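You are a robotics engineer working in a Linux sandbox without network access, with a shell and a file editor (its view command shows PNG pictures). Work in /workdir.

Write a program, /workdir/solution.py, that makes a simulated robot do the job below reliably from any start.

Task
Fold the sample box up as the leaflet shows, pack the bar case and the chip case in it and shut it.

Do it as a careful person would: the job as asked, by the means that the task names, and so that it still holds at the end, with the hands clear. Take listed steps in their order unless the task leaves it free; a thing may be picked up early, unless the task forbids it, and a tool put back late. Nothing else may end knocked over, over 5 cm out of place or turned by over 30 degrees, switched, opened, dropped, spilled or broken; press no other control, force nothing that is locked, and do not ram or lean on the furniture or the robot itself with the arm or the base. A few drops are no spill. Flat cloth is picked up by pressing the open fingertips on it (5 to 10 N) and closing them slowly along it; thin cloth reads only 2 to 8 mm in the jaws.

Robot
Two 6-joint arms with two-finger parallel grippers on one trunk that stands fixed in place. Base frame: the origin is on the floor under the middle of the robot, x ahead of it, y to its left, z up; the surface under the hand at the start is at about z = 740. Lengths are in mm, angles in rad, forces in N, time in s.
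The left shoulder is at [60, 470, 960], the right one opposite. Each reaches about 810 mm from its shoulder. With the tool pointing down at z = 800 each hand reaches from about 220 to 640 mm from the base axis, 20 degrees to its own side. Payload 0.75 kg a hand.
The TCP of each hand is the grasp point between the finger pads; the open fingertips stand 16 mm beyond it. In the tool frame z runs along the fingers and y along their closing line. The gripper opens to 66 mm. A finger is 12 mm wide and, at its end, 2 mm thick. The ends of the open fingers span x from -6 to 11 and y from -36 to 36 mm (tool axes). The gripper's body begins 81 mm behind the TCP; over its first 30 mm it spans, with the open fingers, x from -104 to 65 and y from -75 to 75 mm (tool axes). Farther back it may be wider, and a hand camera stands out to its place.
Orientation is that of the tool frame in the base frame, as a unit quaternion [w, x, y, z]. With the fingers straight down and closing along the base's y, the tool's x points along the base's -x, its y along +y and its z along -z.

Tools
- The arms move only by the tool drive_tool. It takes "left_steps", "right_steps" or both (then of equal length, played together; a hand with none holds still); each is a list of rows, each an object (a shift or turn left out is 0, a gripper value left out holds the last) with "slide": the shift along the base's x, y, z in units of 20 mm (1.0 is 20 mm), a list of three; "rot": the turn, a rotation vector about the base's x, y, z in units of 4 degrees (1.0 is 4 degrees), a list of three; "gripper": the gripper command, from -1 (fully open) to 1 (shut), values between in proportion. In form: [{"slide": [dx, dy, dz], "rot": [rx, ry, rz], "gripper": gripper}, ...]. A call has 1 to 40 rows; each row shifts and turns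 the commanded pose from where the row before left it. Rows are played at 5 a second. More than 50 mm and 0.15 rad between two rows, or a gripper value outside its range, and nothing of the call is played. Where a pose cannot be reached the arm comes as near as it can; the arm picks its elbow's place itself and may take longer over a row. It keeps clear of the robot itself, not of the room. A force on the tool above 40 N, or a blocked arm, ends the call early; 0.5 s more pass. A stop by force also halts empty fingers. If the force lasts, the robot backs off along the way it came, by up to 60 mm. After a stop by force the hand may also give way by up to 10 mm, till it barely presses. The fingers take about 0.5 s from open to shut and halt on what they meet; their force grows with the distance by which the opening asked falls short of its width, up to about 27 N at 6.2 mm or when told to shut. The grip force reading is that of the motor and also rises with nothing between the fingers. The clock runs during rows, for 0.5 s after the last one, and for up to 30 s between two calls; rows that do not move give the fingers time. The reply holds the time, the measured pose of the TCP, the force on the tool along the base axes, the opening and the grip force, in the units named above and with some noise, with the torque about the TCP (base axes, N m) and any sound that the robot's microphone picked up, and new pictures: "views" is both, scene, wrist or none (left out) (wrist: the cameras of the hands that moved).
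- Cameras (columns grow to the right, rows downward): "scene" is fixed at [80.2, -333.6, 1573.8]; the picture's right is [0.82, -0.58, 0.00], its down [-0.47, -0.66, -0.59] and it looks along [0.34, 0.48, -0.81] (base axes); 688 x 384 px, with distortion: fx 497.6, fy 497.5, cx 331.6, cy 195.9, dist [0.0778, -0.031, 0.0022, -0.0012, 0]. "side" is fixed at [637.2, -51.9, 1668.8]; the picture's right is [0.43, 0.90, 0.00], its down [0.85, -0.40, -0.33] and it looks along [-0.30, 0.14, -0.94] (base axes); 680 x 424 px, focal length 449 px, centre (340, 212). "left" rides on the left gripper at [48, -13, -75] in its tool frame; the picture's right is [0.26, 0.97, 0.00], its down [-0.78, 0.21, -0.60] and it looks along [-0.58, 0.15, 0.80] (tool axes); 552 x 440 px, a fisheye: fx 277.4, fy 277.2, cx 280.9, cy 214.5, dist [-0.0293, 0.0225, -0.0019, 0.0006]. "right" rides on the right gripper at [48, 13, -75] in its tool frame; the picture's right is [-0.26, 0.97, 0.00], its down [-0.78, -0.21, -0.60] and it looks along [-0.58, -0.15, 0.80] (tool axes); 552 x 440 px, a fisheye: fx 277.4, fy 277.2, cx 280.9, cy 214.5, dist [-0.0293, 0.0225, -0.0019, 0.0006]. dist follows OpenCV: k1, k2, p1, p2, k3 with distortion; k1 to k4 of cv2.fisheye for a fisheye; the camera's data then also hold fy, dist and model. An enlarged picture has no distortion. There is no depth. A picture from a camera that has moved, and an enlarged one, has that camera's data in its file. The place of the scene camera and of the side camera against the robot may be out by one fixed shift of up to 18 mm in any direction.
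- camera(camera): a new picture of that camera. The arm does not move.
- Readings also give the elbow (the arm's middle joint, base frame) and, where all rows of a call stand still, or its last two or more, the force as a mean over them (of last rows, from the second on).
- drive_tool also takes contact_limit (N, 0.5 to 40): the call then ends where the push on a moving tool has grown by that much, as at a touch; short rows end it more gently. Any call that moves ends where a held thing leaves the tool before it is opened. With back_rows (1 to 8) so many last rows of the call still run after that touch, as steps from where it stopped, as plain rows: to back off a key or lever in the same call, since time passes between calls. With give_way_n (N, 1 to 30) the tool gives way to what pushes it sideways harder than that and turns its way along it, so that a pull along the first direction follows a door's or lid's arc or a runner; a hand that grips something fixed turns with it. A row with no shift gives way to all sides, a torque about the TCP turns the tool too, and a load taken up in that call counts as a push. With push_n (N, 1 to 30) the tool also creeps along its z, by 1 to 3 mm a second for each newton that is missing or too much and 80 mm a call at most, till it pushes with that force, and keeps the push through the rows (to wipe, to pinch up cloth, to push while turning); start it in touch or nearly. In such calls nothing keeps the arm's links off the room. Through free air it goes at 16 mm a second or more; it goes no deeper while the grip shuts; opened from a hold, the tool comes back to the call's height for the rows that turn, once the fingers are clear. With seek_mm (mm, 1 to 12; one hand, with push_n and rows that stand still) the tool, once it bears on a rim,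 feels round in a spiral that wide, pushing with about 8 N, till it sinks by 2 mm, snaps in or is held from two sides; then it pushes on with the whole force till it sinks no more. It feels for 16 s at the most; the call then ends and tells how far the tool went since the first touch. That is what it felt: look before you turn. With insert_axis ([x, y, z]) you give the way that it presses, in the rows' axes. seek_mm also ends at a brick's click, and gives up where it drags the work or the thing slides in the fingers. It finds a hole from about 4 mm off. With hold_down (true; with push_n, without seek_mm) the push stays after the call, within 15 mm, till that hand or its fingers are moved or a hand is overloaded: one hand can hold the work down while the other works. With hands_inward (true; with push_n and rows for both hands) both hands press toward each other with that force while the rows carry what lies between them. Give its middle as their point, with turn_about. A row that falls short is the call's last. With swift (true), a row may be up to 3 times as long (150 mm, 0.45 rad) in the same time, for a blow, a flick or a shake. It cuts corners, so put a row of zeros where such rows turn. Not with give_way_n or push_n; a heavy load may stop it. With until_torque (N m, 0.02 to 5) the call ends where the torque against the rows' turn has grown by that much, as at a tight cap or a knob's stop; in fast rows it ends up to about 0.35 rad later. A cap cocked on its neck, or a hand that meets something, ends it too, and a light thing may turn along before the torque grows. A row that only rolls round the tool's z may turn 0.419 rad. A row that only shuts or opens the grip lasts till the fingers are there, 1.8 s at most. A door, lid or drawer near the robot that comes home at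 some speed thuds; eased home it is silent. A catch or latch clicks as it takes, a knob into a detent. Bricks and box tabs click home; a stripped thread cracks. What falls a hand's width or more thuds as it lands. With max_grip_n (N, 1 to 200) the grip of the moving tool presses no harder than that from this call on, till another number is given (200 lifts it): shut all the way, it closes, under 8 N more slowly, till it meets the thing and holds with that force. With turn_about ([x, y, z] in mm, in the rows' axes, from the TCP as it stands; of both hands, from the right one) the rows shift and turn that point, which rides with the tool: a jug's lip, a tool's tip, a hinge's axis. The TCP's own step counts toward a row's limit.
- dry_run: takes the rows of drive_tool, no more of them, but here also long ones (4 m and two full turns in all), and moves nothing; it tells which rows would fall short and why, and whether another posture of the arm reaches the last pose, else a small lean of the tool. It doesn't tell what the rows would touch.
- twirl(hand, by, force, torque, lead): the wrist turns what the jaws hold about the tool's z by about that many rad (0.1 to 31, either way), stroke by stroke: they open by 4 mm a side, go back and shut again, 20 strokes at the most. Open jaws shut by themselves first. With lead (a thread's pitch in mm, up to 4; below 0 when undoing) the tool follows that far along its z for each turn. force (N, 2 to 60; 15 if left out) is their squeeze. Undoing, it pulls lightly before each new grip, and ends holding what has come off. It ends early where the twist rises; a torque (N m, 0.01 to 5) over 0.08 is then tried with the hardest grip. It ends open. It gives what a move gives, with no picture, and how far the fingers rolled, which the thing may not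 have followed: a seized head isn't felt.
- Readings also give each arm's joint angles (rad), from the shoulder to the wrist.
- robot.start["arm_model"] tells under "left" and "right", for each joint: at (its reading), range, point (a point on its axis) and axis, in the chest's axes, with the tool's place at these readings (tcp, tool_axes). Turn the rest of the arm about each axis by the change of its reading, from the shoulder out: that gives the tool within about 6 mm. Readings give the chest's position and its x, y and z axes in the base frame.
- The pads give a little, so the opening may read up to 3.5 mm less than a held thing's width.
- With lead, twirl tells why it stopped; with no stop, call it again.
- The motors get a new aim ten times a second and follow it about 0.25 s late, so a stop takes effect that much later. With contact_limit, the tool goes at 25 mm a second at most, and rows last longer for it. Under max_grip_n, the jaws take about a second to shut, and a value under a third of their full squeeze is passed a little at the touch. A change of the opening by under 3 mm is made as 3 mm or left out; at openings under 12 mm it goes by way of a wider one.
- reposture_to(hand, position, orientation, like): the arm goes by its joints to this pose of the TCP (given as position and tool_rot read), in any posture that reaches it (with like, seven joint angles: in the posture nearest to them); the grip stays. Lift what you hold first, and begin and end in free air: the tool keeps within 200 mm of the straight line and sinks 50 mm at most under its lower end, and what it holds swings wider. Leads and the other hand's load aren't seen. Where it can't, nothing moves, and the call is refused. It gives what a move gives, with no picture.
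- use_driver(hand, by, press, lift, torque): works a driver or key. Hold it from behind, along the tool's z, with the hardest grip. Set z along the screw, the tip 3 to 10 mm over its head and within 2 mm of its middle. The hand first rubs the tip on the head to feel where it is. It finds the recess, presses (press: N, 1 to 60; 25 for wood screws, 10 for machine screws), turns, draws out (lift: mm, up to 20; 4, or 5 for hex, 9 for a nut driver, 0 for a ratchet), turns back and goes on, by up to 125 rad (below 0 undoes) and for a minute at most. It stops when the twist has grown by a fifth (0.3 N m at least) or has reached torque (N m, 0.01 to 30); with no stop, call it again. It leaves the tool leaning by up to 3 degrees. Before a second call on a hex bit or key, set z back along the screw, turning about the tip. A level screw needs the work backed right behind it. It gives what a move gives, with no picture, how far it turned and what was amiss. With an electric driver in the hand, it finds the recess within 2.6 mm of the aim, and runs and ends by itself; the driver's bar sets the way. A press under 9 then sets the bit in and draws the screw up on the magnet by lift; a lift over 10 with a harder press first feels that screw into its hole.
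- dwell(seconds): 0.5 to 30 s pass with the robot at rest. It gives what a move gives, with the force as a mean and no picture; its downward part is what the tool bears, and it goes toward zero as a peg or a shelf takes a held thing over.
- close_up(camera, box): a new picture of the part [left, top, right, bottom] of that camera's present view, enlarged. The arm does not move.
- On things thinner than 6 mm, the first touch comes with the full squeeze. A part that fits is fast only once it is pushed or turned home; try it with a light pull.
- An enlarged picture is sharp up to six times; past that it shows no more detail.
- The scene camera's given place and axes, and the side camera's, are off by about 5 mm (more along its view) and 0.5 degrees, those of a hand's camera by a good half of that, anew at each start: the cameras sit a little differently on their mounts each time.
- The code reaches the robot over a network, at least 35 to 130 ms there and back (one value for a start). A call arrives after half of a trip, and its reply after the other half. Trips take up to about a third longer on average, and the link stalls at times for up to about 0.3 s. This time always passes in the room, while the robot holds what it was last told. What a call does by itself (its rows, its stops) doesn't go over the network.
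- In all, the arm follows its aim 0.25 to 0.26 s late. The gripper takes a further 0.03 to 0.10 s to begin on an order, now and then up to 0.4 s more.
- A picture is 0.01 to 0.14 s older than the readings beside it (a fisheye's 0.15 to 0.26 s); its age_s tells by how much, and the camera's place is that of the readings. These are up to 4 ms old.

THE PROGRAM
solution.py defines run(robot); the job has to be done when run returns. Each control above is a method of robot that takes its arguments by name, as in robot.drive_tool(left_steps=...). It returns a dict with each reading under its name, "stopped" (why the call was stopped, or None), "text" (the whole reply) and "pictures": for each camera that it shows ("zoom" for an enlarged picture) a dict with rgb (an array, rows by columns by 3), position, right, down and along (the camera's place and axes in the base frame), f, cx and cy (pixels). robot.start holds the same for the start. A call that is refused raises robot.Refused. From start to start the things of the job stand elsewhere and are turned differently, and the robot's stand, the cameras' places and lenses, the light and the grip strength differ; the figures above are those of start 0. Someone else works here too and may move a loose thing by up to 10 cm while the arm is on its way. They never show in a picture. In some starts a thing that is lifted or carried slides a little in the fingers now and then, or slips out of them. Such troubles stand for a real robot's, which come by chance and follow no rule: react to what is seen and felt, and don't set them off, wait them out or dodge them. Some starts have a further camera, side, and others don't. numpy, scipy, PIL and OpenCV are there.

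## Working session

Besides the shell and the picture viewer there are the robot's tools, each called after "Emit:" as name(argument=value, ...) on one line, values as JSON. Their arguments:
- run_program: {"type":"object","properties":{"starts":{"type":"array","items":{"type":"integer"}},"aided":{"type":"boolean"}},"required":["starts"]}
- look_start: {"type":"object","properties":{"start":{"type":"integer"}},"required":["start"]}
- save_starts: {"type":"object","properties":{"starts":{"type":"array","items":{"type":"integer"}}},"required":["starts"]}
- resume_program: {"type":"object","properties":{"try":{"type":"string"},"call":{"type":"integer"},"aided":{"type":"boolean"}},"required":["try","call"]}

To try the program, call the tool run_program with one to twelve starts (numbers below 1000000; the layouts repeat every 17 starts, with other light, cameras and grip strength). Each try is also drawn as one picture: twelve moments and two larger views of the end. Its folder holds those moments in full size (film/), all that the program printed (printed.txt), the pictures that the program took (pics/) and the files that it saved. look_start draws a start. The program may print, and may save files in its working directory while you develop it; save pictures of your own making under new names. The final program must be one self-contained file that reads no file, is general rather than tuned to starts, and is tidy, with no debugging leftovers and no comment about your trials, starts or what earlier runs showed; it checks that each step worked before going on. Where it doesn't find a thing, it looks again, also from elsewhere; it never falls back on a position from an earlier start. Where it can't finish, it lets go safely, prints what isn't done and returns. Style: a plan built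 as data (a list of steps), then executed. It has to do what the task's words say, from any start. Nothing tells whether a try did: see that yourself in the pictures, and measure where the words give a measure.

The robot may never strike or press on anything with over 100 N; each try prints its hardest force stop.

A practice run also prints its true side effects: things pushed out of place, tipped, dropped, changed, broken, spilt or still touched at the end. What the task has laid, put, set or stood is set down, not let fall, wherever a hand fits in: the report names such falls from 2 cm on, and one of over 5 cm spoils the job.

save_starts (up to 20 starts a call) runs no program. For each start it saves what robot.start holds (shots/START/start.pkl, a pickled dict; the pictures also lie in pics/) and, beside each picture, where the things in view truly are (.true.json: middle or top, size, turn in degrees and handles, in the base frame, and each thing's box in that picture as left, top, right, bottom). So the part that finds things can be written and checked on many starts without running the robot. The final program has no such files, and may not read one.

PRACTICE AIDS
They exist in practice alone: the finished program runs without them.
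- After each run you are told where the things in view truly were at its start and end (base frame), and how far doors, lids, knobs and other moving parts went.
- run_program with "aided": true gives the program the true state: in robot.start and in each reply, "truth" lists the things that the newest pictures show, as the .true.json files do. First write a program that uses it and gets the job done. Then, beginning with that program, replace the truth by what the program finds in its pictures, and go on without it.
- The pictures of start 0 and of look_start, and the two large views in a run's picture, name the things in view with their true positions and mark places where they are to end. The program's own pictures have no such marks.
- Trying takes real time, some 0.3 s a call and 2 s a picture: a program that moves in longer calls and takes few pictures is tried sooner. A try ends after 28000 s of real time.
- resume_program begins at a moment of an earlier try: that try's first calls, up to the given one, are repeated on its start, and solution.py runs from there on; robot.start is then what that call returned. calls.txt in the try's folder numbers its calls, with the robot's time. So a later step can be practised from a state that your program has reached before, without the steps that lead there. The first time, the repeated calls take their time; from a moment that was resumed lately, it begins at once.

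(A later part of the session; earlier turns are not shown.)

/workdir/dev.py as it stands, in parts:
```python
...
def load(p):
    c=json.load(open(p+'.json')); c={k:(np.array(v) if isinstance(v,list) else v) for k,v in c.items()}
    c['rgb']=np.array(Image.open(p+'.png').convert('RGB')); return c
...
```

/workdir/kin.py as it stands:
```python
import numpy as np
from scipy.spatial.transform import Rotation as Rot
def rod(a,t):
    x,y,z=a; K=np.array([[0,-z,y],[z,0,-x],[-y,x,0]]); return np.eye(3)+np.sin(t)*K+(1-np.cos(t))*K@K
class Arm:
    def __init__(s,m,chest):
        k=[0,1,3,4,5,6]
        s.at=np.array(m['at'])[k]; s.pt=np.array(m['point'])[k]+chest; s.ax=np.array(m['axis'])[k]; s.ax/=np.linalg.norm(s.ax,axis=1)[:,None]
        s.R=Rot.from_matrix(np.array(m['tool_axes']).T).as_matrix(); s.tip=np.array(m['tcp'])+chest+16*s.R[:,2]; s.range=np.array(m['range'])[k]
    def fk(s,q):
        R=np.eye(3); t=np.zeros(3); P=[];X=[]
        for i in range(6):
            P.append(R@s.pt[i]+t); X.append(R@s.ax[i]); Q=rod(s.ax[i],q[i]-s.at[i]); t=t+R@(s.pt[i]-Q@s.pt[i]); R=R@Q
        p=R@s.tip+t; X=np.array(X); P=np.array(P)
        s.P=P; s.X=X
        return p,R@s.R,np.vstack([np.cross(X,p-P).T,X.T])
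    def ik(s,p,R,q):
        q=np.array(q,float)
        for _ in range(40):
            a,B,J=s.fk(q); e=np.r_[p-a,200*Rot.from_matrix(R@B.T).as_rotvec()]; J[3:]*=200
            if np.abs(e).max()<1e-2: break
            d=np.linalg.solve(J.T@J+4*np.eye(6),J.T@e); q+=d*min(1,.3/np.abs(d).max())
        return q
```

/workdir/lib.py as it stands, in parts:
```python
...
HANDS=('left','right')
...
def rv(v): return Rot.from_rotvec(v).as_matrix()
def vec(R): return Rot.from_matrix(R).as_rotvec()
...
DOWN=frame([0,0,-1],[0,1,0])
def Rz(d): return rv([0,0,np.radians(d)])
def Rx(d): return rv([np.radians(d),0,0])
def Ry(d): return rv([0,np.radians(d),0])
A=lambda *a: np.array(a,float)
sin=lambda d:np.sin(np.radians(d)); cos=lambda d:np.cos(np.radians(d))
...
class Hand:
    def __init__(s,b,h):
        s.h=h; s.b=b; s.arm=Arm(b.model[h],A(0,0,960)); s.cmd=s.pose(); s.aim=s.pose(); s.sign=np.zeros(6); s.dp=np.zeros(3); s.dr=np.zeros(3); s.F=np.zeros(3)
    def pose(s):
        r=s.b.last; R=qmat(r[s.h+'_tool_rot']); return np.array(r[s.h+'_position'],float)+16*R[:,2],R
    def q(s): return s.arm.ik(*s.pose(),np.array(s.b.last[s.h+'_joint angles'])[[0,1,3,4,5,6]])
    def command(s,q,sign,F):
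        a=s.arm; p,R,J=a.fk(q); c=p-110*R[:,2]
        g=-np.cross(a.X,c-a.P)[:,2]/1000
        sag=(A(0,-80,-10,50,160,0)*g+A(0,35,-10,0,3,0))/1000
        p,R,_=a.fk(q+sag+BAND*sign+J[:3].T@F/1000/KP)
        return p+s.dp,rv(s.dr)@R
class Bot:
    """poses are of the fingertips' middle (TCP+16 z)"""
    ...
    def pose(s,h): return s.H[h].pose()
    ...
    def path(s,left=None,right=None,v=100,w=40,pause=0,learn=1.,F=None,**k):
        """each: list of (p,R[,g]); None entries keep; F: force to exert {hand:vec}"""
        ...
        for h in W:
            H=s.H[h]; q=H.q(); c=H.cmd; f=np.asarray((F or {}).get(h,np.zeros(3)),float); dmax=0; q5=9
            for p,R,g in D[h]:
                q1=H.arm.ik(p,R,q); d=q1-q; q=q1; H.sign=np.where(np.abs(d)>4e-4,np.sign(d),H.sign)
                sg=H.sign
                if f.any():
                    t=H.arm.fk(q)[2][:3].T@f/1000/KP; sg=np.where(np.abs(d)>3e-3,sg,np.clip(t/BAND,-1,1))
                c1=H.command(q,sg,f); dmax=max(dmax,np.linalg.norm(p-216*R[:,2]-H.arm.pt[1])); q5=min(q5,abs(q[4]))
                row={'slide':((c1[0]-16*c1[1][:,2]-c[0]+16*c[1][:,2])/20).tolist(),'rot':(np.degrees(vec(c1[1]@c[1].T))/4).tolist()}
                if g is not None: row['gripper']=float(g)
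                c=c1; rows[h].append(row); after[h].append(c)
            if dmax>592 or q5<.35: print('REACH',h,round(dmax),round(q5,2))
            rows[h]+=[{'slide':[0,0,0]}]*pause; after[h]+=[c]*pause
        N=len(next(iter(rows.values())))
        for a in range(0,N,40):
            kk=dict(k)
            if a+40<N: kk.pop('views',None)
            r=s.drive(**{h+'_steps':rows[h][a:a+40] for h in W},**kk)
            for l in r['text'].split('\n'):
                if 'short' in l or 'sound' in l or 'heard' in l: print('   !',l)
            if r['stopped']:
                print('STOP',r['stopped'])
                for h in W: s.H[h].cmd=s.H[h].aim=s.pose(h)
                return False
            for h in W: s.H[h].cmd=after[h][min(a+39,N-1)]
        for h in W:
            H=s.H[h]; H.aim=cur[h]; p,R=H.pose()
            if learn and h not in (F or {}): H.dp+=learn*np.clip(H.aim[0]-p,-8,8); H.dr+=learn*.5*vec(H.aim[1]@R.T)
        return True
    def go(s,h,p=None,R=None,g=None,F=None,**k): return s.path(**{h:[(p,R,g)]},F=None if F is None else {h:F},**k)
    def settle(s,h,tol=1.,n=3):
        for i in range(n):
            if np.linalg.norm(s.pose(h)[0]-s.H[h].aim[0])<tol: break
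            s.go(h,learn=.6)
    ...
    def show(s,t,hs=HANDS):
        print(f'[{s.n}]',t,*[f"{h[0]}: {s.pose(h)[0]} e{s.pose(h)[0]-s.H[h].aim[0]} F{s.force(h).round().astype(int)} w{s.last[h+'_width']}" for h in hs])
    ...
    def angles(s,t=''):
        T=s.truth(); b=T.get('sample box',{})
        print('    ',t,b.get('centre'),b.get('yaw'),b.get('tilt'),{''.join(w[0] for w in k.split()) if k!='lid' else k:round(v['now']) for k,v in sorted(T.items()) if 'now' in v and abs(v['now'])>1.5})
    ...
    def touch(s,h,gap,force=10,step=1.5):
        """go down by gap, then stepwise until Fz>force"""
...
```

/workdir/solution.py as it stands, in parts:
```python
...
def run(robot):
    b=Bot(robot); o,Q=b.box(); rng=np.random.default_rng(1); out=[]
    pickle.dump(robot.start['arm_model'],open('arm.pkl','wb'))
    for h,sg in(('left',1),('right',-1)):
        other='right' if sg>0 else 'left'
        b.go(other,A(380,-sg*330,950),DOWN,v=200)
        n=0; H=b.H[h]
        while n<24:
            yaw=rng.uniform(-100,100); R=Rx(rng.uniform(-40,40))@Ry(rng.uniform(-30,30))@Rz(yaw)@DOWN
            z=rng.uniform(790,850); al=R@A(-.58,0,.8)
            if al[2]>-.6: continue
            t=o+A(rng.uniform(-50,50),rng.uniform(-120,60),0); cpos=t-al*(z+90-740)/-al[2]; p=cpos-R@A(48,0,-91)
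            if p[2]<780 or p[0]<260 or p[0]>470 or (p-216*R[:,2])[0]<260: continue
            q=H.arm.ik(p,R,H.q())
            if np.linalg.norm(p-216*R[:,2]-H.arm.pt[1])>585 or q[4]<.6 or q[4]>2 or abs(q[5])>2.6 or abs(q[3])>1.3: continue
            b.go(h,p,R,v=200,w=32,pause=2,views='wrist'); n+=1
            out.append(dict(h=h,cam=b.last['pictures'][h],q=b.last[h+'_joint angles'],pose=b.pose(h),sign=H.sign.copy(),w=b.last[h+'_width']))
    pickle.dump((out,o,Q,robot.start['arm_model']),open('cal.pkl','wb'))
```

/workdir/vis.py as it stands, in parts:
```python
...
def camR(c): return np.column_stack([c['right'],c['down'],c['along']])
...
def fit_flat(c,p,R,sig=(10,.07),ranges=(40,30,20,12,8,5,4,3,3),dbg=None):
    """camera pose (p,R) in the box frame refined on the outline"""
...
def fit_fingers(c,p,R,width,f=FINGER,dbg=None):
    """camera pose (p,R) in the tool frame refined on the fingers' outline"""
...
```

Emit:
run_program(starts=[13], aided=true)

```text
start 13: the program crashed; ended at 146 s after 43 calls; force stops 0; side effects: none; picture: runs/012_start13/film.png
truly, at the start (base frame, mm): sample box middle [324.0, 120.0, 741.0], turned -2.0 degrees; bar case middle [367.0, -175.0, 748.0], turned -153.0 degrees; sample box inside top [324.0, 122.0, 743.0], turned -2.0 degrees; chip case middle [540.0, -120.0, 748.0], turned -175.0 degrees; sample box inner wall middle [320.0, -30.0, 741.0], turned to -0.0 degrees (shut 90.0, open 0.0); sample box wall top middle [321.0, 2.0, 741.0], turned to -0.0 degrees (shut 90.0, open 0.0); sample box front wall middle [322.0, 35.0, 741.0], turned to -0.0 degrees (shut 90.0, open 0.0); sample box left side middle [224.0, 123.0, 741.0], turned to -0.0 degrees (shut 90.0, open 0.0); sample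 box left front ear middle [221.0, 41.0, 741.0], turned to -0.0 degrees (shut 90.0, open 0.0); sample box right front ear middle [422.0, 35.0, 741.0], turned to -0.0 degrees (shut 90.0, open 0.0); sample box left back ear middle [226.0, 206.0, 741.0], turned to 0.0 degrees (shut 90.0, open 0.0); sample box back wall middle [327.0, 206.0, 741.0], turned to -0.0 degrees (shut 90.0, open 0.0); sample box right side middle [425.0, 117.0, 741.0], turned to -0.0 degrees (shut 90.0, open 0.0); sample box right back ear middle [427.0, 200.0, 741.0], turned to 0.0 degrees (shut 90.0, open 0.0); sample box left lid wing middle [243.0, 292.0, 741.0], turned to 0.0 degrees (shut 90.0, open 0.0); sample box lid middle [330.0, 286.0, 741.0], turned to -0.0 degrees (shut 90.0, open 0.0)
truly, at the end (base frame, mm): sample box middle [324.0, 120.0, 741.0], turned -2.0 degrees; bar case middle [367.0, -175.0, 748.0], turned -153.0 degrees; sample box inside top [324.0, 122.0, 743.0], turned -2.0 degrees; chip case middle [540.0, -120.0, 748.0], turned -175.0 degrees; sample box inner wall middle [320.0, -30.0, 741.0], turned to -0.0 degrees (shut 90.0, open 0.0); sample box wall top middle [321.0, 2.0, 741.0], turned to -0.0 degrees (shut 90.0, open 0.0); sample box front wall middle [322.0, 35.0, 741.0], turned to -0.0 degrees (shut 90.0, open 0.0); sample box left front ear middle [221.0, 41.0, 741.0], turned to -0.0 degrees (shut 90.0, open 0.0); sample box right front ear middle [422.0, 35.0, 741.0], turned to -0.0 degrees (shut 90.0, open 0.0); sample box left side middle [224.0, 123.0, 741.0], turned to -0.0 degrees (shut 90.0, open 0.0); sample box right side middle [425.0, 117.0, 741.0], turned to -0.0 degrees (shut 90.0, open 0.0); sample box right lid wing middle [417.0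, 286.0, 741.0], turned to 0.0 degrees (shut 90.0, open 0.0); sample box lid flap middle [332.0, 362.0, 741.0], turned to -0.0 degrees (shut 90.0, open 0.0); sample box lid middle [330.0, 286.0, 741.0], turned to -0.0 degrees (shut 90.0, open 0.0); sample box back wall middle [327.0, 206.0, 741.0], turned to -0.0 degrees (shut 90.0, open 0.0); sample box left back ear middle [226.0, 206.0, 741.0], turned to 0.0 degrees (shut 90.0, open 0.0)
truly, parts that move: sample box inner wall turns from 90 (shut) to 0 (open) degrees: -0 at the start, -0 to -0 on the way, -0 at the end; sample box wall top turns from 90 (shut) to 0 (open) degrees: -0 at the start, -0 to -0 on the way, -0 at the end; sample box front wall turns from 90 (shut) to 0 (open) degrees: -0 at the start, -0 to -0 on the way, -0 at the end; sample box left side turns from 90 (shut) to 0 (open) degrees: -0 at the start, -0 to -0 on the way, -0 at the end; sample box left front ear turns from 90 (shut) to 0 (open) degrees: -0 at the start, -0 to -0 on the way, -0 at the end; sample box right front ear turns from 90 (shut) to 0 (open) degrees: -0 at the start, -0 to -0 on the way, -0 at the end; sample box left back ear turns from 90 (shut) to 0 (open) degrees: 0 at the start, 0 to 0 on the way, 0 at the end; sample box back wall turns from 90 (shut) to 0 (open) degrees: -0 at the start, -0 to -0 on the way, -0 at the end
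Traceback (most recent call last):
  File "solution.py", line 18, in run
    b.go(h,p,R,v=200,w=32,pause=2,views='wrist'); n+=1
    ~~~~^^^^^^^^^^^^^^^^^^^^^^^^^^^^^^^^^^^^^^^^
  File "/workdir/lib.py", line 88, in go
    def go(s,h,p=None,R=None,g=None,F=None,**k): return s.path(**{h:[(p,R,g)]},F=None if F is None else {h:F},**k)
                                                        ~~~~~~^^^^^^^^^^^^^^^^^^^^^^^^^^^^^^^^^^^^^^^^^^^^^^^^^^^^
  File "/workdir/lib.py", line 76, in path
    r=s.drive(**{h+'_steps':rows[h][a:a+40] for h in W},**kk)
  File "/workdir/lib.py", line 43, in drive
    s.last=s.r.drive_tool(**k); s.n+=1; s.cams.update(s.last.get('pictures',{})); return s.last
           ~~~~~~~~~~~~~~^^^^^
Refused: row 1 steps farther than a row can; nothing moved
```

```bash
cd /workdir; python3 - <<'E'
s=open('lib.py').read()
old=s[s.index("                row={'slide':((c1"):s.index("            if dmax>592")]
new='''                dp=c1[0]-16*c1[1][:,2]-c[0]+16*c[1][:,2]; dr=vec(c1[1]@c[1].T); k_=min(1,48/max(np.linalg.norm(dp),1e-9),.145/max(np.linalg.norm(dr),1e-9))
                if k_<1: dp*=k_; dr*=k_; R1=rv(dr)@c[1]; c1=(c[0]-16*c[1][:,2]+dp+16*R1[:,2],R1)
                row={'slide':(dp/20).tolist(),'rot':(np.degrees(dr)/4).tolist()}
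                if g is not None: row['gripper']=float(g)
                c=c1; rows[h].append(row); after[h].append(c)
'''
open('lib.py','w').write(s.replace(old,new))
E
sed -i "s/^    pickle.dump((out/            pickle.dump((out/" solution.py; tail -3 solution.py
```

```text
            b.go(h,p,R,v=200,w=32,pause=2,views='wrist'); n+=1
            out.append(dict(h=h,cam=b.last['pictures'][h],q=b.last[h+'_joint angles'],pose=b.pose(h),sign=H.sign.copy(),w=b.last[h+'_width']))
            pickle.dump((out,o,Q,robot.start['arm_model']),open('cal.pkl','wb'))
```

Emit:
run_program(starts=[13], aided=true)

```text
start 13: the program ran to its end; ended at 170 s after 50 calls; force stops 0; side effects: none; picture: runs/013_start13/film.png
truly, at the start (base frame, mm): sample box middle [324.0, 120.0, 741.0], turned -2.0 degrees; bar case middle [367.0, -175.0, 748.0], turned -153.0 degrees; sample box inside top [324.0, 122.0, 743.0], turned -2.0 degrees; chip case middle [540.0, -120.0, 748.0], turned -175.0 degrees; sample box inner wall middle [320.0, -30.0, 741.0], turned to -0.0 degrees (shut 90.0, open 0.0); sample box wall top middle [321.0, 2.0, 741.0], turned to -0.0 degrees (shut 90.0, open 0.0); sample box front wall middle [322.0, 35.0, 741.0], turned to -0.0 degrees (shut 90.0, open 0.0); sample box left side middle [224.0, 123.0, 741.0], turned to -0.0 degrees (shut 90.0, open 0.0); sample box left front ear middle [221.0, 41.0, 741.0], turned to -0.0 degrees (shut 90.0, open 0.0); sample box right front ear middle [422.0, 35.0, 741.0], turned to -0.0 degrees (shut 90.0, open 0.0); sample box left back ear middle [226.0, 206.0, 741.0], turned to 0.0 degrees (shut 90.0, open 0.0); sample box back wall middle [327.0, 206.0, 741.0], turned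 to -0.0 degrees (shut 90.0, open 0.0); sample box right side middle [425.0, 117.0, 741.0], turned to -0.0 degrees (shut 90.0, open 0.0); sample box right back ear middle [427.0, 200.0, 741.0], turned to 0.0 degrees (shut 90.0, open 0.0); sample box left lid wing middle [243.0, 292.0, 741.0], turned to 0.0 degrees (shut 90.0, open 0.0); sample box lid middle [330.0, 286.0, 741.0], turned to -0.0 degrees (shut 90.0, open 0.0)
truly, at the end (base frame, mm): sample box middle [324.0, 120.0, 741.0], turned -2.0 degrees; bar case middle [367.0, -175.0, 748.0], turned -153.0 degrees; sample box inside top [324.0, 122.0, 743.0], turned -2.0 degrees; chip case middle [540.0, -120.0, 748.0], turned -175.0 degrees; sample box front wall middle [322.0, 35.0, 741.0], turned to -0.0 degrees (shut 90.0, open 0.0); sample box wall top middle [321.0, 2.0, 741.0], turned to -0.0 degrees (shut 90.0, open 0.0); sample box inner wall middle [320.0, -30.0, 741.0], turned to -0.0 degrees (shut 90.0, open 0.0); sample box left front ear middle [221.0, 41.0, 741.0], turned to -0.0 degrees (shut 90.0, open 0.0); sample box right front ear middle [422.0, 35.0, 741.0], turned to -0.0 degrees (shut 90.0, open 0.0); sample box left side middle [224.0, 123.0, 741.0], turned to -0.0 degrees (shut 90.0, open 0.0); sample box right side middle [425.0, 117.0, 741.0], turned to -0.0 degrees (shut 90.0, open 0.0); sample box back wall middle [327.0, 206.0, 741.0], turned to -0.0 degrees (shut 90.0, open 0.0); sample box left back ear middle [226.0, 206.0, 741.0], turned to 0.0 degrees (shut 90.0, open 0.0); sample box right back ear middle [427.0, 200.0, 741.0], turned to 0.0 degrees (shut 90.0, open 0.0); sample box right lid wing middle [417.0, 286.0, 741.0], turned to 0.0 degrees (shut 90.0, open 0.0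); sample box lid flap middle [332.0, 362.0, 741.0], turned to -0.0 degrees (shut 90.0, open 0.0)
truly, parts that move: sample box inner wall turns from 90 (shut) to 0 (open) degrees: -0 at the start, -0 to -0 on the way, -0 at the end; sample box wall top turns from 90 (shut) to 0 (open) degrees: -0 at the start, -0 to -0 on the way, -0 at the end; sample box front wall turns from 90 (shut) to 0 (open) degrees: -0 at the start, -0 to -0 on the way, -0 at the end; sample box left side turns from 90 (shut) to 0 (open) degrees: -0 at the start, -0 to -0 on the way, -0 at the end; sample box left front ear turns from 90 (shut) to 0 (open) degrees: -0 at the start, -0 to -0 on the way, -0 at the end; sample box right front ear turns from 90 (shut) to 0 (open) degrees: -0 at the start, -0 to -0 on the way, -0 at the end; sample box left back ear turns from 90 (shut) to 0 (open) degrees: 0 at the start, 0 to 0 on the way, 0 at the end; sample box back wall turns from 90 (shut) to 0 (open) degrees: -0 at the start, -0 to -0 on the way, -0 at the end
```

```bash
cd /workdir; cat > cal.py <<'E'
import sys,pickle
from lib import *
from vis import *
out,o,Q,model=pickle.load(open(sys.argv[1]+'/cal.pkl','rb'))
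res=[]
for h in HANDS:
    D=[d for d in out if d['h']==h]; M=[]
    for d in D:
        c=d['cam']; p,R=d['pose']; tcp=p-16*R[:,2]
        cp=R.T@(np.array(c['position'])-tcp); cR=R.T@camR(c)
        for k in('position','right','down','along'): c[k]=np.array(c[k])
        a=fit_fingers(c,cp,cR,d['w']); M.append((a[0],a[2])); d['cp'],d['cR']=cp,cR
    M0=np.median([m[0] for m in M if m[1]>70],0); print(h,'cam',cp,M0,np.std([m[0] for m in M if m[1]>70],0).round(2),[m[1] for m in M])
    for d in D:
        c=d['cam']; p,R=d['pose']
        P,Rc,n,rms,cov=fit_flat(c,Q.T@(c['position']-o),Q.T@camR(c))
        Rt=Q@Rc@d['cR'].T; pt=o+Q@P-Rt@(M0-A(0,0,16))
        d['true']=(pt,Rt); d['n']=n; d['sd']=np.sqrt(np.diag(cov))
        print(h,n,round(rms,2),p,pt-p,np.degrees(vec(Rt@R.T)),np.array(d['q'])[[0,1,3,4,5,6]])
        res.append({k:v for k,v in d.items() if k!='cam'})
pickle.dump((res,model),open(sys.argv[1]+'/res.pkl','wb'))
E
python3 cal.py runs/013_start13
```

```text
left cam [ 47.2 -12.2 -75. ] [ 49.  -10.  -76.6] [0.  0.1 0. ] [np.int64(96), np.int64(93), np.int64(96), np.int64(88), np.int64(96), np.int64(95), np.int64(96), np.int64(96), np.int64(96), np.int64(86), np.int64(87), np.int64(96), np.int64(95), np.int64(96), np.int64(96), np.int64(88), np.int64(84), np.int64(96), np.int64(94), np.int64(95), np.int64(96), np.int64(96), np.int64(96), np.int64(84)]
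left 64 0.21 [302.2  51.5 809.4] [-2.3 -2.1 -4.2] [ 0.4 -2.8 -3.2] [0.9 0.7 1.3 0.4 1.2 0.1]
left 87 0.48 [321.5 150.7 786.7] [ 1.5 -6.4 -1.1] [ 0.2 -1.4 -3.5] [ 1.   0.9  1.2 -0.3  1.6 -0.1]
left 143 0.34 [311.3  75.7 795. ] [-4.5 -9.5  1. ] [ 0.2 -1.9 -4. ] [ 1.1  0.5  1.7 -0.3  0.8  2.6]
left 70 0.5 [340.7  73.5 815.6] [-2.5 -0.3 -3.8] [ 0.4 -2.8 -2.6] [ 0.8  0.8  1.1  0.3  1.5 -0.5]
left 114 0.3 [329.9   6.1 790.1] [-4.2 -3.4 -4.4] [ 0.6 -2.7 -3.1] [0.9 0.8 1.3 0.5 1.  1.1]
left 98 0.3 [316.3 133.1 829.1] [-0.6 -7.4  0.3] [ 0.4 -2.6 -3.7] [ 1.   0.5  1.7 -0.2  1.1 -0.3]
left 129 0.29 [338.4 168.  824. ] [-0.5 -0.9 -4.5] [ 0.6 -2.4 -3.3] [0.7 0.7 1.4 0.2 1.5 0. ]
left 109 0.26 [333.7  85.8 793.8] [-0.9 -5.1 -1. ] [ 0.4 -2.3 -3.4] [ 1.   0.8  1.1 -0.2  1.5  0.3]
left 149 0.31 [287.1  60.8 802. ] [-3.3 -4.8 -2.3] [ 0.3 -2.6 -3.5] [1.  0.5 1.6 0.3 0.9 1.7]
left 110 0.33 [405.5 166.9 819.4] [-0.8 -2.  -5.1] [ 0.8 -2.7 -2.8] [ 0.6  0.8  1.1  0.3  1.6 -1.1]
left 158 0.31 [313.2  36.2 835.1] [-2.9 -4.  -3.1] [ 0.1 -2.2 -2.6] [1.  0.9 0.9 0.2 1.6 2.2]
left 139 0.35 [320.8 128.7 815.2] [-1.8 -2.2 -3.8] [ 0.9 -2.7 -3.3] [0.8 0.5 1.7 0.4 1.1 0.8]
left 130 0.25 [279.7  62.2 796.8] [-2.3 -5.8 -2.1] [ 0.2 -2.1 -3.3] [ 1.1  0.7  1.3 -0.   1.3  1.9]
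left 159 0.3 [279.8  65.8 827.6] [-2.9 -6.7 -0.3] [ 0.3 -2.5 -3.6] [ 1.1  0.5  1.6 -0.1  1.   1.3]
left 85 0.25 [309.   23.8 789.4] [-2.5 -5.7 -1.6] [ 0.3 -2.9 -3.3] [ 1.1  0.8  1.1 -0.1  1.3  0.7]
left 111 0.56 [329.3 163.  855.1] [-2.6 -0.9 -4.6] [ 1.3 -2.8 -2.9] [ 0.6  0.5  1.6  0.5  1.3 -0.5]
left 89 0.29 [286.1  18.6 780.4] [-5.1 -4.5 -2.3] [ 0.1 -2.5 -3.5] [1.  0.6 1.7 0.6 0.6 2.1]
left 130 0.49 [340.1 128.8 827.9] [-2.7 -3.2 -2.3] [ 0.7 -2.5 -3.4] [0.7 0.4 1.8 0.4 0.9 1.5]
left 72 0.3 [320.2 -14.5 817.2] [-5.6 -3.3 -5.1] [ 0.4 -2.8 -3. ] [0.9 0.7 1.4 0.7 1.  1.7]
left 129 0.39 [331.2 107.6 810.4] [-2.9 -3.  -3.1] [ 0.7 -2.6 -3.5] [0.8 0.5 1.7 0.4 0.9 1.3]
left 138 0.33 [281.3 185.2 790. ] [ 0.2 -3.3 -2.8] [ 0.3 -2.3 -3.9] [0.8 0.5 1.8 0.1 1.1 0.2]
left 152 0.3 [303.5  30.5 802.2] [-2.8 -3.8 -3.8] [ 0.3 -2.4 -3.1] [1.  0.8 1.2 0.3 1.3 1.7]
left 88 0.34 [305.7  72.4 807.6] [-4.7 -1.4 -5.4] [ 0.9 -3.2 -3.1] [0.8 0.6 1.7 0.7 1.  0.2]
left 104 0.37 [337.8 146.9 849.9] [-0.1 -3.2 -3.5] [ 0.6 -2.8 -3. ] [ 0.8  0.6  1.5  0.2  1.4 -0.7]
right cam [ 49.1  12.8 -75.6] [ 48.1  13.1 -72.8] [0.  0.1 0.1] [np.int64(89), np.int64(93), np.int64(94), np.int64(96), np.int64(96), np.int64(75), np.int64(96), np.int64(93), np.int64(96), np.int64(93), np.int64(96), np.int64(83), np.int64(80), np.int64(96), np.int64(95), np.int64(96), np.int64(96), np.int64(96), np.int64(94), np.int64(96), np.int64(96), np.int64(96), np.int64(93), np.int64(79)]
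right 161 0.27 [276.2 -30.5 825.7] [ 1.  -3.8  0. ] [-0.4  0.2  2.8] [ 1.1  0.8  1.1  0.1  1.5 -0.2]
right 8 0.4 [261.   62.  776.7] [0.8 0.3 2.1] [0.1 0.1 1.5] [1.  0.9 1.3 0.8 1.  1.2]
right 167 0.3 [335.4  13.1 834.9] [ 1.2 -3.6 -1.1] [-1.3 -0.6  2.9] [ 1.1  0.6  1.3  0.   0.9 -0.5]
right 156 0.27 [278.9 -15.7 821.4] [ 1.1 -3.6 -0.3] [-1.3 -0.5  2.9] [ 1.1  0.6  1.4 -0.   1.   0.4]
right 161 0.3 [276.1  -1.2 826.1] [-2.5 -1.2 -0.3] [ 0.1 -1.4  2.9] [0.9 0.5 1.7 1.  0.8 0.2]
right 194 0.27 [336.2 -73.4 866.8] [-0.4 -3.3  0.2] [-0.1 -0.3  3.1] [ 0.8  0.5  1.5  0.4  1.2 -1. ]
right 129 0.23 [304.1  92.8 811.7] [-0.  -2.4 -1.9] [-0.8 -1.1  2.9] [1.  0.8 1.1 0.5 0.9 1. ]
right 87 0.27 [298.1  54.2 831.8] [ 1.6 -2.7 -1.4] [-1.3 -0.4  2.7] [1.1 0.6 1.4 0.2 0.8 2. ]
right 155 0.27 [295.1 -58.1 820.5] [ 0.1 -3.5 -0.3] [-0.9 -0.4  3. ] [1.  0.5 1.6 0.1 0.9 0. ]
right 177 0.23 [351.5 -44.6 840.7] [ 0.9 -3.8  1.1] [-1.   0.4  2.6] [ 1.   0.8  1.  -0.1  1.5 -0.7]
right 124 0.25 [276.2  17.2 844.4] [ 0.5 -2.8 -1.2] [-1.3 -0.9  2.9] [1.1 0.5 1.5 0.2 0.8 1.2]
right 96 0.31 [313.7  57.7 837.4] [ 1.2 -2.7 -1.7] [-0.6 -0.4  2.9] [1.  0.7 1.3 0.5 0.8 2.1]
right 8 0.37 [272.3 128.  791.2] [ 9.3 -5.4 -2.7] [-1.6 -2.9  0.1] [1.1 1.  1.  0.7 0.9 1.8]
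right 139 0.34 [302.2 142.3 838.7] [-0.4 -2.4 -2.5] [-1.1 -1.6  2.7] [1.1 0.9 1.  0.5 0.8 1.4]
right 59 0.18 [316.7  22.7 791. ] [ 0.6 -3.4 -1.1] [-1.2 -0.7  3. ] [1.1 0.8 1.2 0.1 1.1 1. ]
right 146 0.3 [300.1 -33.3 790.5] [-0.8 -3.3  0.3] [ 0.1 -0.4  3.1] [0.9 0.7 1.4 0.5 1.1 0.1]
right 149 0.26 [291.3 -24.4 816.1] [-0.8 -3.2 -0.4] [-0.1 -0.4  3.1] [0.9 0.7 1.3 0.4 1.2 0.2]
right 139 0.33 [284.7  42.7 853.4] [ 0.8 -3.2 -1.3] [-1.3 -0.9  2.8] [1.1 0.6 1.3 0.1 1.  0.3]
right 155 0.29 [275.2   2.5 852.1] [-0.4 -3.1 -0.9] [-0.8 -0.9  2.9] [1.  0.5 1.5 0.3 1.  0.5]
right 105 0.32 [335.4 102.9 812.4] [ 0.5 -1.9 -1.9] [-0.7 -0.9  2.9] [1.  0.9 0.9 0.5 1.  1.6]
right 94 0.26 [264.7 108.4 799.1] [ 1.3 -2.9 -1.3] [-1.2 -0.9  2.8] [1.2 1.  0.9 0.2 1.1 1.4]
right 124 0.36 [279.3 -18.3 831.2] [ 1.3 -3.5 -0.2] [-1.  -0.1  2.9] [1.1 0.7 1.2 0.1 1.3 0.5]
right 171 0.22 [ 366.1 -114.6  829.3] [-1.  -3.2  0.5] [-0.7 -0.2  3.1] [ 0.8  0.5  1.6  0.2  0.9 -0.9]
right 77 0.44 [300.2  43.  818.9] [ 2.2 -3.3 -1.1] [-0.3  0.1  3. ] [1.  0.8 1.1 0.4 1.2 2.1]
```

```bash
cd /workdir; cat > cal2.py <<'E'
import sys,pickle
from lib import *
from scipy.optimize import least_squares
res,model=pickle.load(open(sys.argv[1]+'/res.pkl','rb'))
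res=[d for d in res if d['n']>50]
arms={h:Arm(model[h],A(0,0,960)) for h in HANDS}
for d in res:
    a=arms[d['h']]; d['q6']=a.ik(*d['pose'],np.array(d['q'])[[0,1,3,4,5,6]]); p,R,J=a.fk(d['q6']); d['J']=J
    c=p-110*R[:,2]; d['g']=-np.cross(a.X,c-a.P)[:,2]/1000
    d['e']=np.r_[d['true'][0]-p,vec(d['true'][1]@R.T)]
    d['dq']=np.linalg.solve(J,d['e'])
def fit(feat,nf,name):
    def f(x):
        r=[]
        for d in res:
            i=HANDS.index(d['h']); dq=x[3+6*i:9+6*i]+feat(d,x[21:].reshape(2,-1)[i])
            e=d['J']@dq/1000; p=d['pose'][0]-A(324,120,740); w=A(0,0,x[2]/1000)
            e=e+np.r_[A(x[0],x[1],0)+np.cross(w,p),w]; e[3:]+=d['pose'][1]@x[15+3*i:18+3*i]/1000
            r.append((d['e']-e)*A(1,1,1,200,200,200))
        return np.r_[np.ravel(r),x[:3]*A(1,1,.1),x[3:15]*.01,x[15:21]*.3,x[21:]*.002]
    s=least_squares(f,np.zeros(21+2*nf),loss='soft_l1',f_scale=.5); r=f(s.x)[:6*len(res)].reshape(-1,6)
    print(name,'rms',np.sqrt((r**2).mean(0)).round(2).tolist(),'\n box',s.x[:3],'off',s.x[3:9],s.x[9:15],'cam',s.x[15:21],'\n',s.x[21:].reshape(2,-1)); return r
fit(lambda d,k:0,0,'offsets')
fit(lambda d,k:k*d['g'],6,'flex')
fit(lambda d,k:k[:6]*d['g']+k[6:]*np.tanh(d['g']/.005),12,'flex+play')
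fit(lambda d,k:k[:6]*d['g']+k[6:]*d['sign'],12,'flex+dir')
for d in res: print(d['h'],d['dq']*1000,d['g']*1000,d['sign'].astype(int))
E
python3 cal2.py runs/013_start13
```

```text
offsets rms [0.59, 0.49, 0.41, 0.34, 0.65, 0.28] 
 box [-2.4  1.9  4.8] off [ 25.5   7.4 -11.1 -43.  -17.6 -18.9] [ -6.2   1.6  -2.5  -9.2  18.4 -47.3] cam [-5.3 -0.3  0.   3.7 -2.5 -0. ] 
 []
flex rms [0.59, 0.47, 0.37, 0.34, 0.63, 0.28] 
 box [-2.2  2.   5.2] off [ 26.    8.9 -13.3 -42.9 -18.3 -18.9] [ -6.1  -7.1   7.3  -9.4  17.7 -47.1] cam [-5.5 -0.4  0.   3.9 -2.7 -0. ] 
 [[ -0.   -3.2   9.7  -7.  -26.2   1. ]
 [  0.   15.1 -28.9 -25.7  -5.4   0.1]]
flex+play rms [0.6, 0.47, 0.37, 0.33, 0.61, 0.28] 
 box [-2.2  2.1  5.2] off [ 26.2   0.4  -0.5 -42.8 -18.2 -18.6] [ -6.1  -0.3   0.3  -9.3  17.6 -47.2] cam [-5.5 -0.4  0.   3.8 -2.6 -0. ] 
 [[ -0.   -3.5   9.6  35.1 -43.5   0.5   0.    8.8 -13.1  -1.2   0.6 126.9]
 [ -0.   15.4 -28.2 -31.6 -14.7   0.1  -0.   -7.2   7.2   0.2   0.2  22.5]]
flex+dir rms [0.59, 0.48, 0.36, 0.33, 0.62, 0.26] 
 box [-2.3  1.9  5.2] off [ 25.7   7.2 -12.9 -43.1 -18.2 -19.1] [ -6.2  -9.6   9.1  -9.3  18.3 -46.9] cam [-5.5 -0.4  0.   3.9 -2.7 -0. ] 
 [[ -0.    0.4   7.7 -12.5 -23.8   0.5   0.2  -0.1   0.1  -0.1   0.   -0.5]
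 [  0.   20.7 -38.6 -20.3 -13.5   0.2   0.2  -0.3   0.1   0.1  -0.3   1. ]]
left [ 26.5  -1.9   5.3 -46.7 -24.5 -16.1] [  0.  492.5 252.1 -31.4 -18.8   0. ] [-1  1 -1  1 -1 -1]
left [ 24.5   5.3  -5.8 -38.7 -14.5 -17.1] [  0.  467.2 201.3  25.6 -58.7  -0. ] [ 1  1  1 -1  1 -1]
left [ 29.8   3.7  -3.3 -42.9 -14.8  -9.8] [  0.  451.1 249.   18.1   8.5   0. ] [ 1 -1  1 -1 -1  1]
left [ 23.2 -16.3  29.  -44.  -37.7 -19.8] [  0.  510.2 250.5 -31.7 -30.9   0. ] [ 1  1 -1 -1  1 -1]
left [ 25.4   3.1  -2.9 -43.8 -17.7 -16.5] [  0.  520.  269.  -37.9  -2.9  -0. ] [ 1 -1  1 -1 -1  1]
left [ 33.6   0.3   3.2 -53.4 -22.3   1.5] [  0.  431.9 243.2  16.3 -12.   -0. ] [ 1 -1  1 -1 -1 -1]
left [ 25.2  -4.4  10.1 -44.1 -27.7 -18.7] [  0.  452.8 219.4 -22.3 -45.3  -0. ] [-1  1 -1  1  1  1]
left [ 28.2  -2.9  10.4 -46.6 -25.  -10. ] [  0.  505.3 241.4  16.  -34.4  -0. ] [ 1  1 -1 -1  1  1]
left [ 28.7   2.8  -1.8 -44.7 -19.8 -11.7] [  0.  458.4 252.1 -17.5   3.8  -0. ] [ 1 -1  1  1 -1  1]
left [ 24.6  -9.   18.1 -44.7 -35.9 -19.7] [  0.  500.1 236.7 -27.7 -44.2   0. ] [-1  1 -1 -1  1 -1]
left [ 25.1  -3.1   8.5 -37.4 -22.8 -17.5] [  0.  533.2 262.4 -16.  -30.9  -0. ] [ 1  1 -1  1  1  1]
left [ 29.3  -0.9   2.6 -48.7 -23.7  -8.1] [  0.  435.6 234.4 -27.8 -17.5  -0. ] [-1 -1  1  1 -1 -1]
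left [ 28.9   6.   -5.8 -41.2 -14.1  -9.9] [  0.  488.5 243.    1.1 -24.4  -0. ] [ 1  1 -1 -1  1  1]
left [ 31.3   3.4  -2.  -49.7 -16.6  -4.8] [  0.  455.5 261.6   6.2   3.8   0. ] [ 1 -1  1 -1 -1 -1]
left [ 30.5  -0.8   7.8 -51.8 -26.2  -5.8] [  0.  526.2 262.9   6.4 -15.   -0. ] [ 1  1 -1 -1  1 -1]
left [ 29.3  -7.3   6.5 -47.6 -27.3  -7.9] [  0.  421.3 228.2 -43.  -35.5   0. ] [-1 -1  1  1  1 -1]
left [ 23.5   3.5  -1.6 -29.3 -19.6 -29. ] [  0.  469.5 252.8 -25.2  12.2  -0. ] [ 1  1 -1 -1 -1  1]
left [ 25.5  -1.    2.8 -38.8 -21.3 -19.4] [  0.  424.1 250.8 -26.7   2.   -0. ] [-1 -1  1 -1  1 -1]
left [ 23.8   2.8  -0.2 -35.4 -19.3 -26.3] [  0.  520.3 277.8 -47.9  -3.7  -0. ] [ 1  1 -1  1  1  1]
left [ 27.2  -1.    3.7 -42.5 -23.2 -16.8] [  0.  444.1 244.8 -27.4  -5.2  -0. ] [-1 -1  1 -1 -1 -1]
left [ 30.8   0.1   3.1 -45.8 -25.7  -9.1] [  0.  388.1 195.8  -8.5 -27.9  -0. ] [ 1 -1  1 -1 -1 -1]
left [ 25.7   2.4  -0.2 -40.4 -18.8 -16.9] [  0.  516.4 259.8 -23.6 -18.1  -0. ] [ 1  1 -1  1  1  1]
left [ 29.1  -3.6   6.9 -46.7 -32.4 -14.2] [  0.  447.9 236.6 -43.2 -19.1   0. ] [-1 -1  1  1 -1 -1]
left [ 28.9  -3.7   6.8 -46.1 -29.8 -10.7] [  0.  452.2 243.  -20.  -28.8   0. ] [ 1 -1  1 -1  1 -1]
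right [ -0.4   1.6  -1.6 -12.4  14.2 -46.2] [ -0.  515.3 259.5 -13.1 -25.6  -0. ] [ 1  1 -1  1  1 -1]
right [ -2.1   1.9  -2.4  -9.7  14.7 -49.6] [ -0.  529.5 300.9  -0.4  25.6   0. ] [-1 -1  1 -1 -1 -1]
right [  0.8   2.4  -4.2 -15.9  18.4 -42.1] [ -0.  495.7 275.7   0.4   8.2  -0. ] [ 1 -1  1  1  1  1]
right [  1.9   0.6  -4.6 -18.6  13.9 -37.1] [ -0.  468.1 261.7 -45.2 -12.7  -0. ] [-1 -1  1  1 -1 -1]
right [ -2.4   1.8  -5.3  -8.1  19.6 -49.6] [ -0.  475.8 275.9 -32.9  -3.7  -0. ] [-1 -1  1 -1  1 -1]
right [ -0.    8.2 -16.2 -17.5  26.  -38.7] [ -0.  575.8 310.9 -34.6  22.5  -0. ] [ 1  1 -1 -1 -1  1]
right [ -5.7   9.2 -18.8  -2.9  34.1 -50.2] [ -0.  535.9 307.3 -12.4  36.   -0. ] [ 1 -1  1 -1 -1  1]
right [  0.5   0.9  -2.3 -14.5  15.9 -43.2] [ -0.  464.8 264.2 -10.4   7.4  -0. ] [ 1 -1  1 -1 -1 -1]
right [ -0.6  -0.6   0.  -11.3  13.9 -46.1] [ -0.  535.  273.1  13.  -19.6  -0. ] [ 1  1 -1 -1  1 -1]
right [  0.1   5.8 -11.9 -17.4  25.8 -40.2] [ -0.  501.2 295.7 -16.1  26.6  -0. ] [ 1 -1  1 -1 -1  1]
right [ -7.7  11.3 -19.5  -1.8  34.4 -49.7] [ -0.  544.8 307.6 -32.2  24.6  -0. ] [-1  1 -1  1 -1  1]
right [  0.4   6.6 -13.8 -21.3  25.1 -36.4] [ -0.  602.4 335.1 -33.3  39.3  -0. ] [ 1 -1  1 -1 -1 -1]
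right [  2.2   5.1  -8.5 -19.2  20.3 -41.4] [ -0.  545.  285.8  -9.9   9.2  -0. ] [ 1 -1  1 -1  1 -1]
right [  0.    0.7  -4.4 -13.6  18.4 -42.9] [ -0.  495.8 249.8 -38.8 -16.5  -0. ] [-1  1  1  1  1 -1]
right [  1.    2.3  -5.  -13.2  18.1 -43.5] [ -0.  500.3 262.7 -35.  -11.3  -0. ] [ 1 -1 -1 -1  1  1]
right [  0.6   2.8  -3.8 -14.3  16.4 -43.9] [ -0.  533.2 307.   -4.5  25.2  -0. ] [ 1 -1 -1 -1 -1 -1]
right [  2.1   1.9  -4.9 -18.2  17.8 -38.3] [ -0.  495.6 290.  -25.1  14.8  -0. ] [-1 -1  1  1 -1  1]
right [ -2.1  16.9 -33.6 -16.   38.5 -33.5] [ -0.  595.8 317.7 -43.3  20.4  -0. ] [-1  1 -1  1 -1  1]
right [  0.   12.2 -24.8 -16.4  33.7 -39.2] [ -0.  589.7 310.8 -20.3  19.8  -0. ] [ 1  1 -1 -1  1 -1]
right [  0.2   4.6  -7.4 -14.   19.6 -44.5] [ -0.  510.6 272.3  -6.1  -8.4  -0. ] [-1 -1  1 -1  1 -1]
right [ -0.7  -1.   -2.4 -10.   18.2 -46.9] [ -0.  456.6 265.9 -14.    8.9   0. ] [-1 -1  1  1 -1 -1]
right [ -7.9  16.8 -28.8  -3.1  39.3 -47.9] [ -0.  551.8 290.4 -38.8   1.5   0. ] [ 1  1  1  1 -1  1]
```

```bash
cd /workdir
python3 - <<'E'
s=open('lib.py').read()
s=s.replace("s.cmd=s.pose(); s.aim=s.pose(); s.sign","s.off=np.zeros(6); s.cmd=s.read(); s.aim=s.pose(); s.sign")
s=s.replace("    def pose(s):\n        r=s.b.last","    def pose(s): return s.arm.fk(s.q())[:2]\n    def read(s):\n        r=s.b.last")
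s=s.replace("s.arm.ik(*s.pose(),np.array(s.b.last[s.h+'_joint angles'])[[0,1,3,4,5,6]])","s.arm.ik(*s.read(),np.array(s.b.last[s.h+'_joint angles'])[[0,1,3,4,5,6]])+s.off")
s=s.replace("a.fk(q+sag+","a.fk(q-s.off+sag+")
s=s.replace("s.H[h].cmd=s.H[h].aim=s.pose(h)","s.H[h].cmd=s.H[h].read(); s.H[h].aim=s.pose(h)")
s+='''
    def start13(s):
        s.H['left'].off=A(25.5,7.4,-11.1,-43,-17.6,-18.9)/1000; s.H['right'].off=A(-6.2,1.6,-2.5,-9.2,18.4,-47.3)/1000
        for H in s.H.values(): H.aim=H.pose()
        return A(326.4,118.1,740),Rz(-2.275)
'''
open('lib.py','w').write(s)
E
cat > solution.py <<'E'
import sys; sys.path.insert(0,'/workdir')
from lib import *
def run(robot):
    b=Bot(robot); o,Q=b.start13()
    RR=Q@Rx(20)@Rz(-90)@DOWN
    b.go('left',A(420,250,900),Q@Rz(90)@DOWN,v=150)
    b.go('right',o+Q@A(-20,-85,25),RR,-1,pause=1,v=150); b.settle('right')
    b.touch('right',20,16)
    RL=Q@Ry(25)@Rz(90)@DOWN; ty=RL[:,1]*np.sign(RL[2,1])
    def F(u,z,v=15): return o+Q@A(u,v,z)+33*ty-3*RL[:,0]
    arc=lambda t,r: F(71.5+r*cos(t)+1.2*sin(t),1.5+r*sin(t)-1.2*cos(t))
    b.go('left',F(137,60),RL,-1); b.go('left',F(137,8),pause=1); b.settle('left'); b.show('above')
    b.touch('left',6,6,1); print('tip z',b.pose('left')[0][2]-F(0,0)[2])
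    for u in(132,129,127,125):
        b.go('left',F(u,.3),v=30,learn=0); b.show(u)
    for t in(4,10,20,30):
        b.go('left',arc(t,53),v=40,learn=0,views='wrist'); b.show(t,['left']); b.angles()
    b.path(left=[(arc(t,r),None) for t,r in((40,50),(50,47),(60,45))],v=40,learn=0,views='wrist'); b.show(60,['left']); b.angles()
    last=60
    for top in(60,90,120,140):
        b.path(left=[(arc(t,45),None) for t in range(last,top+1,10)],v=60,learn=0,views='wrist'); b.show(top,['left']); b.angles()
        b.path(left=[(arc(t,45),None) for t in range(top,19,-10)],v=60,learn=0,views='wrist'); b.show('back',['left']); b.angles(); last=20
E
```

```text
(no output)
```

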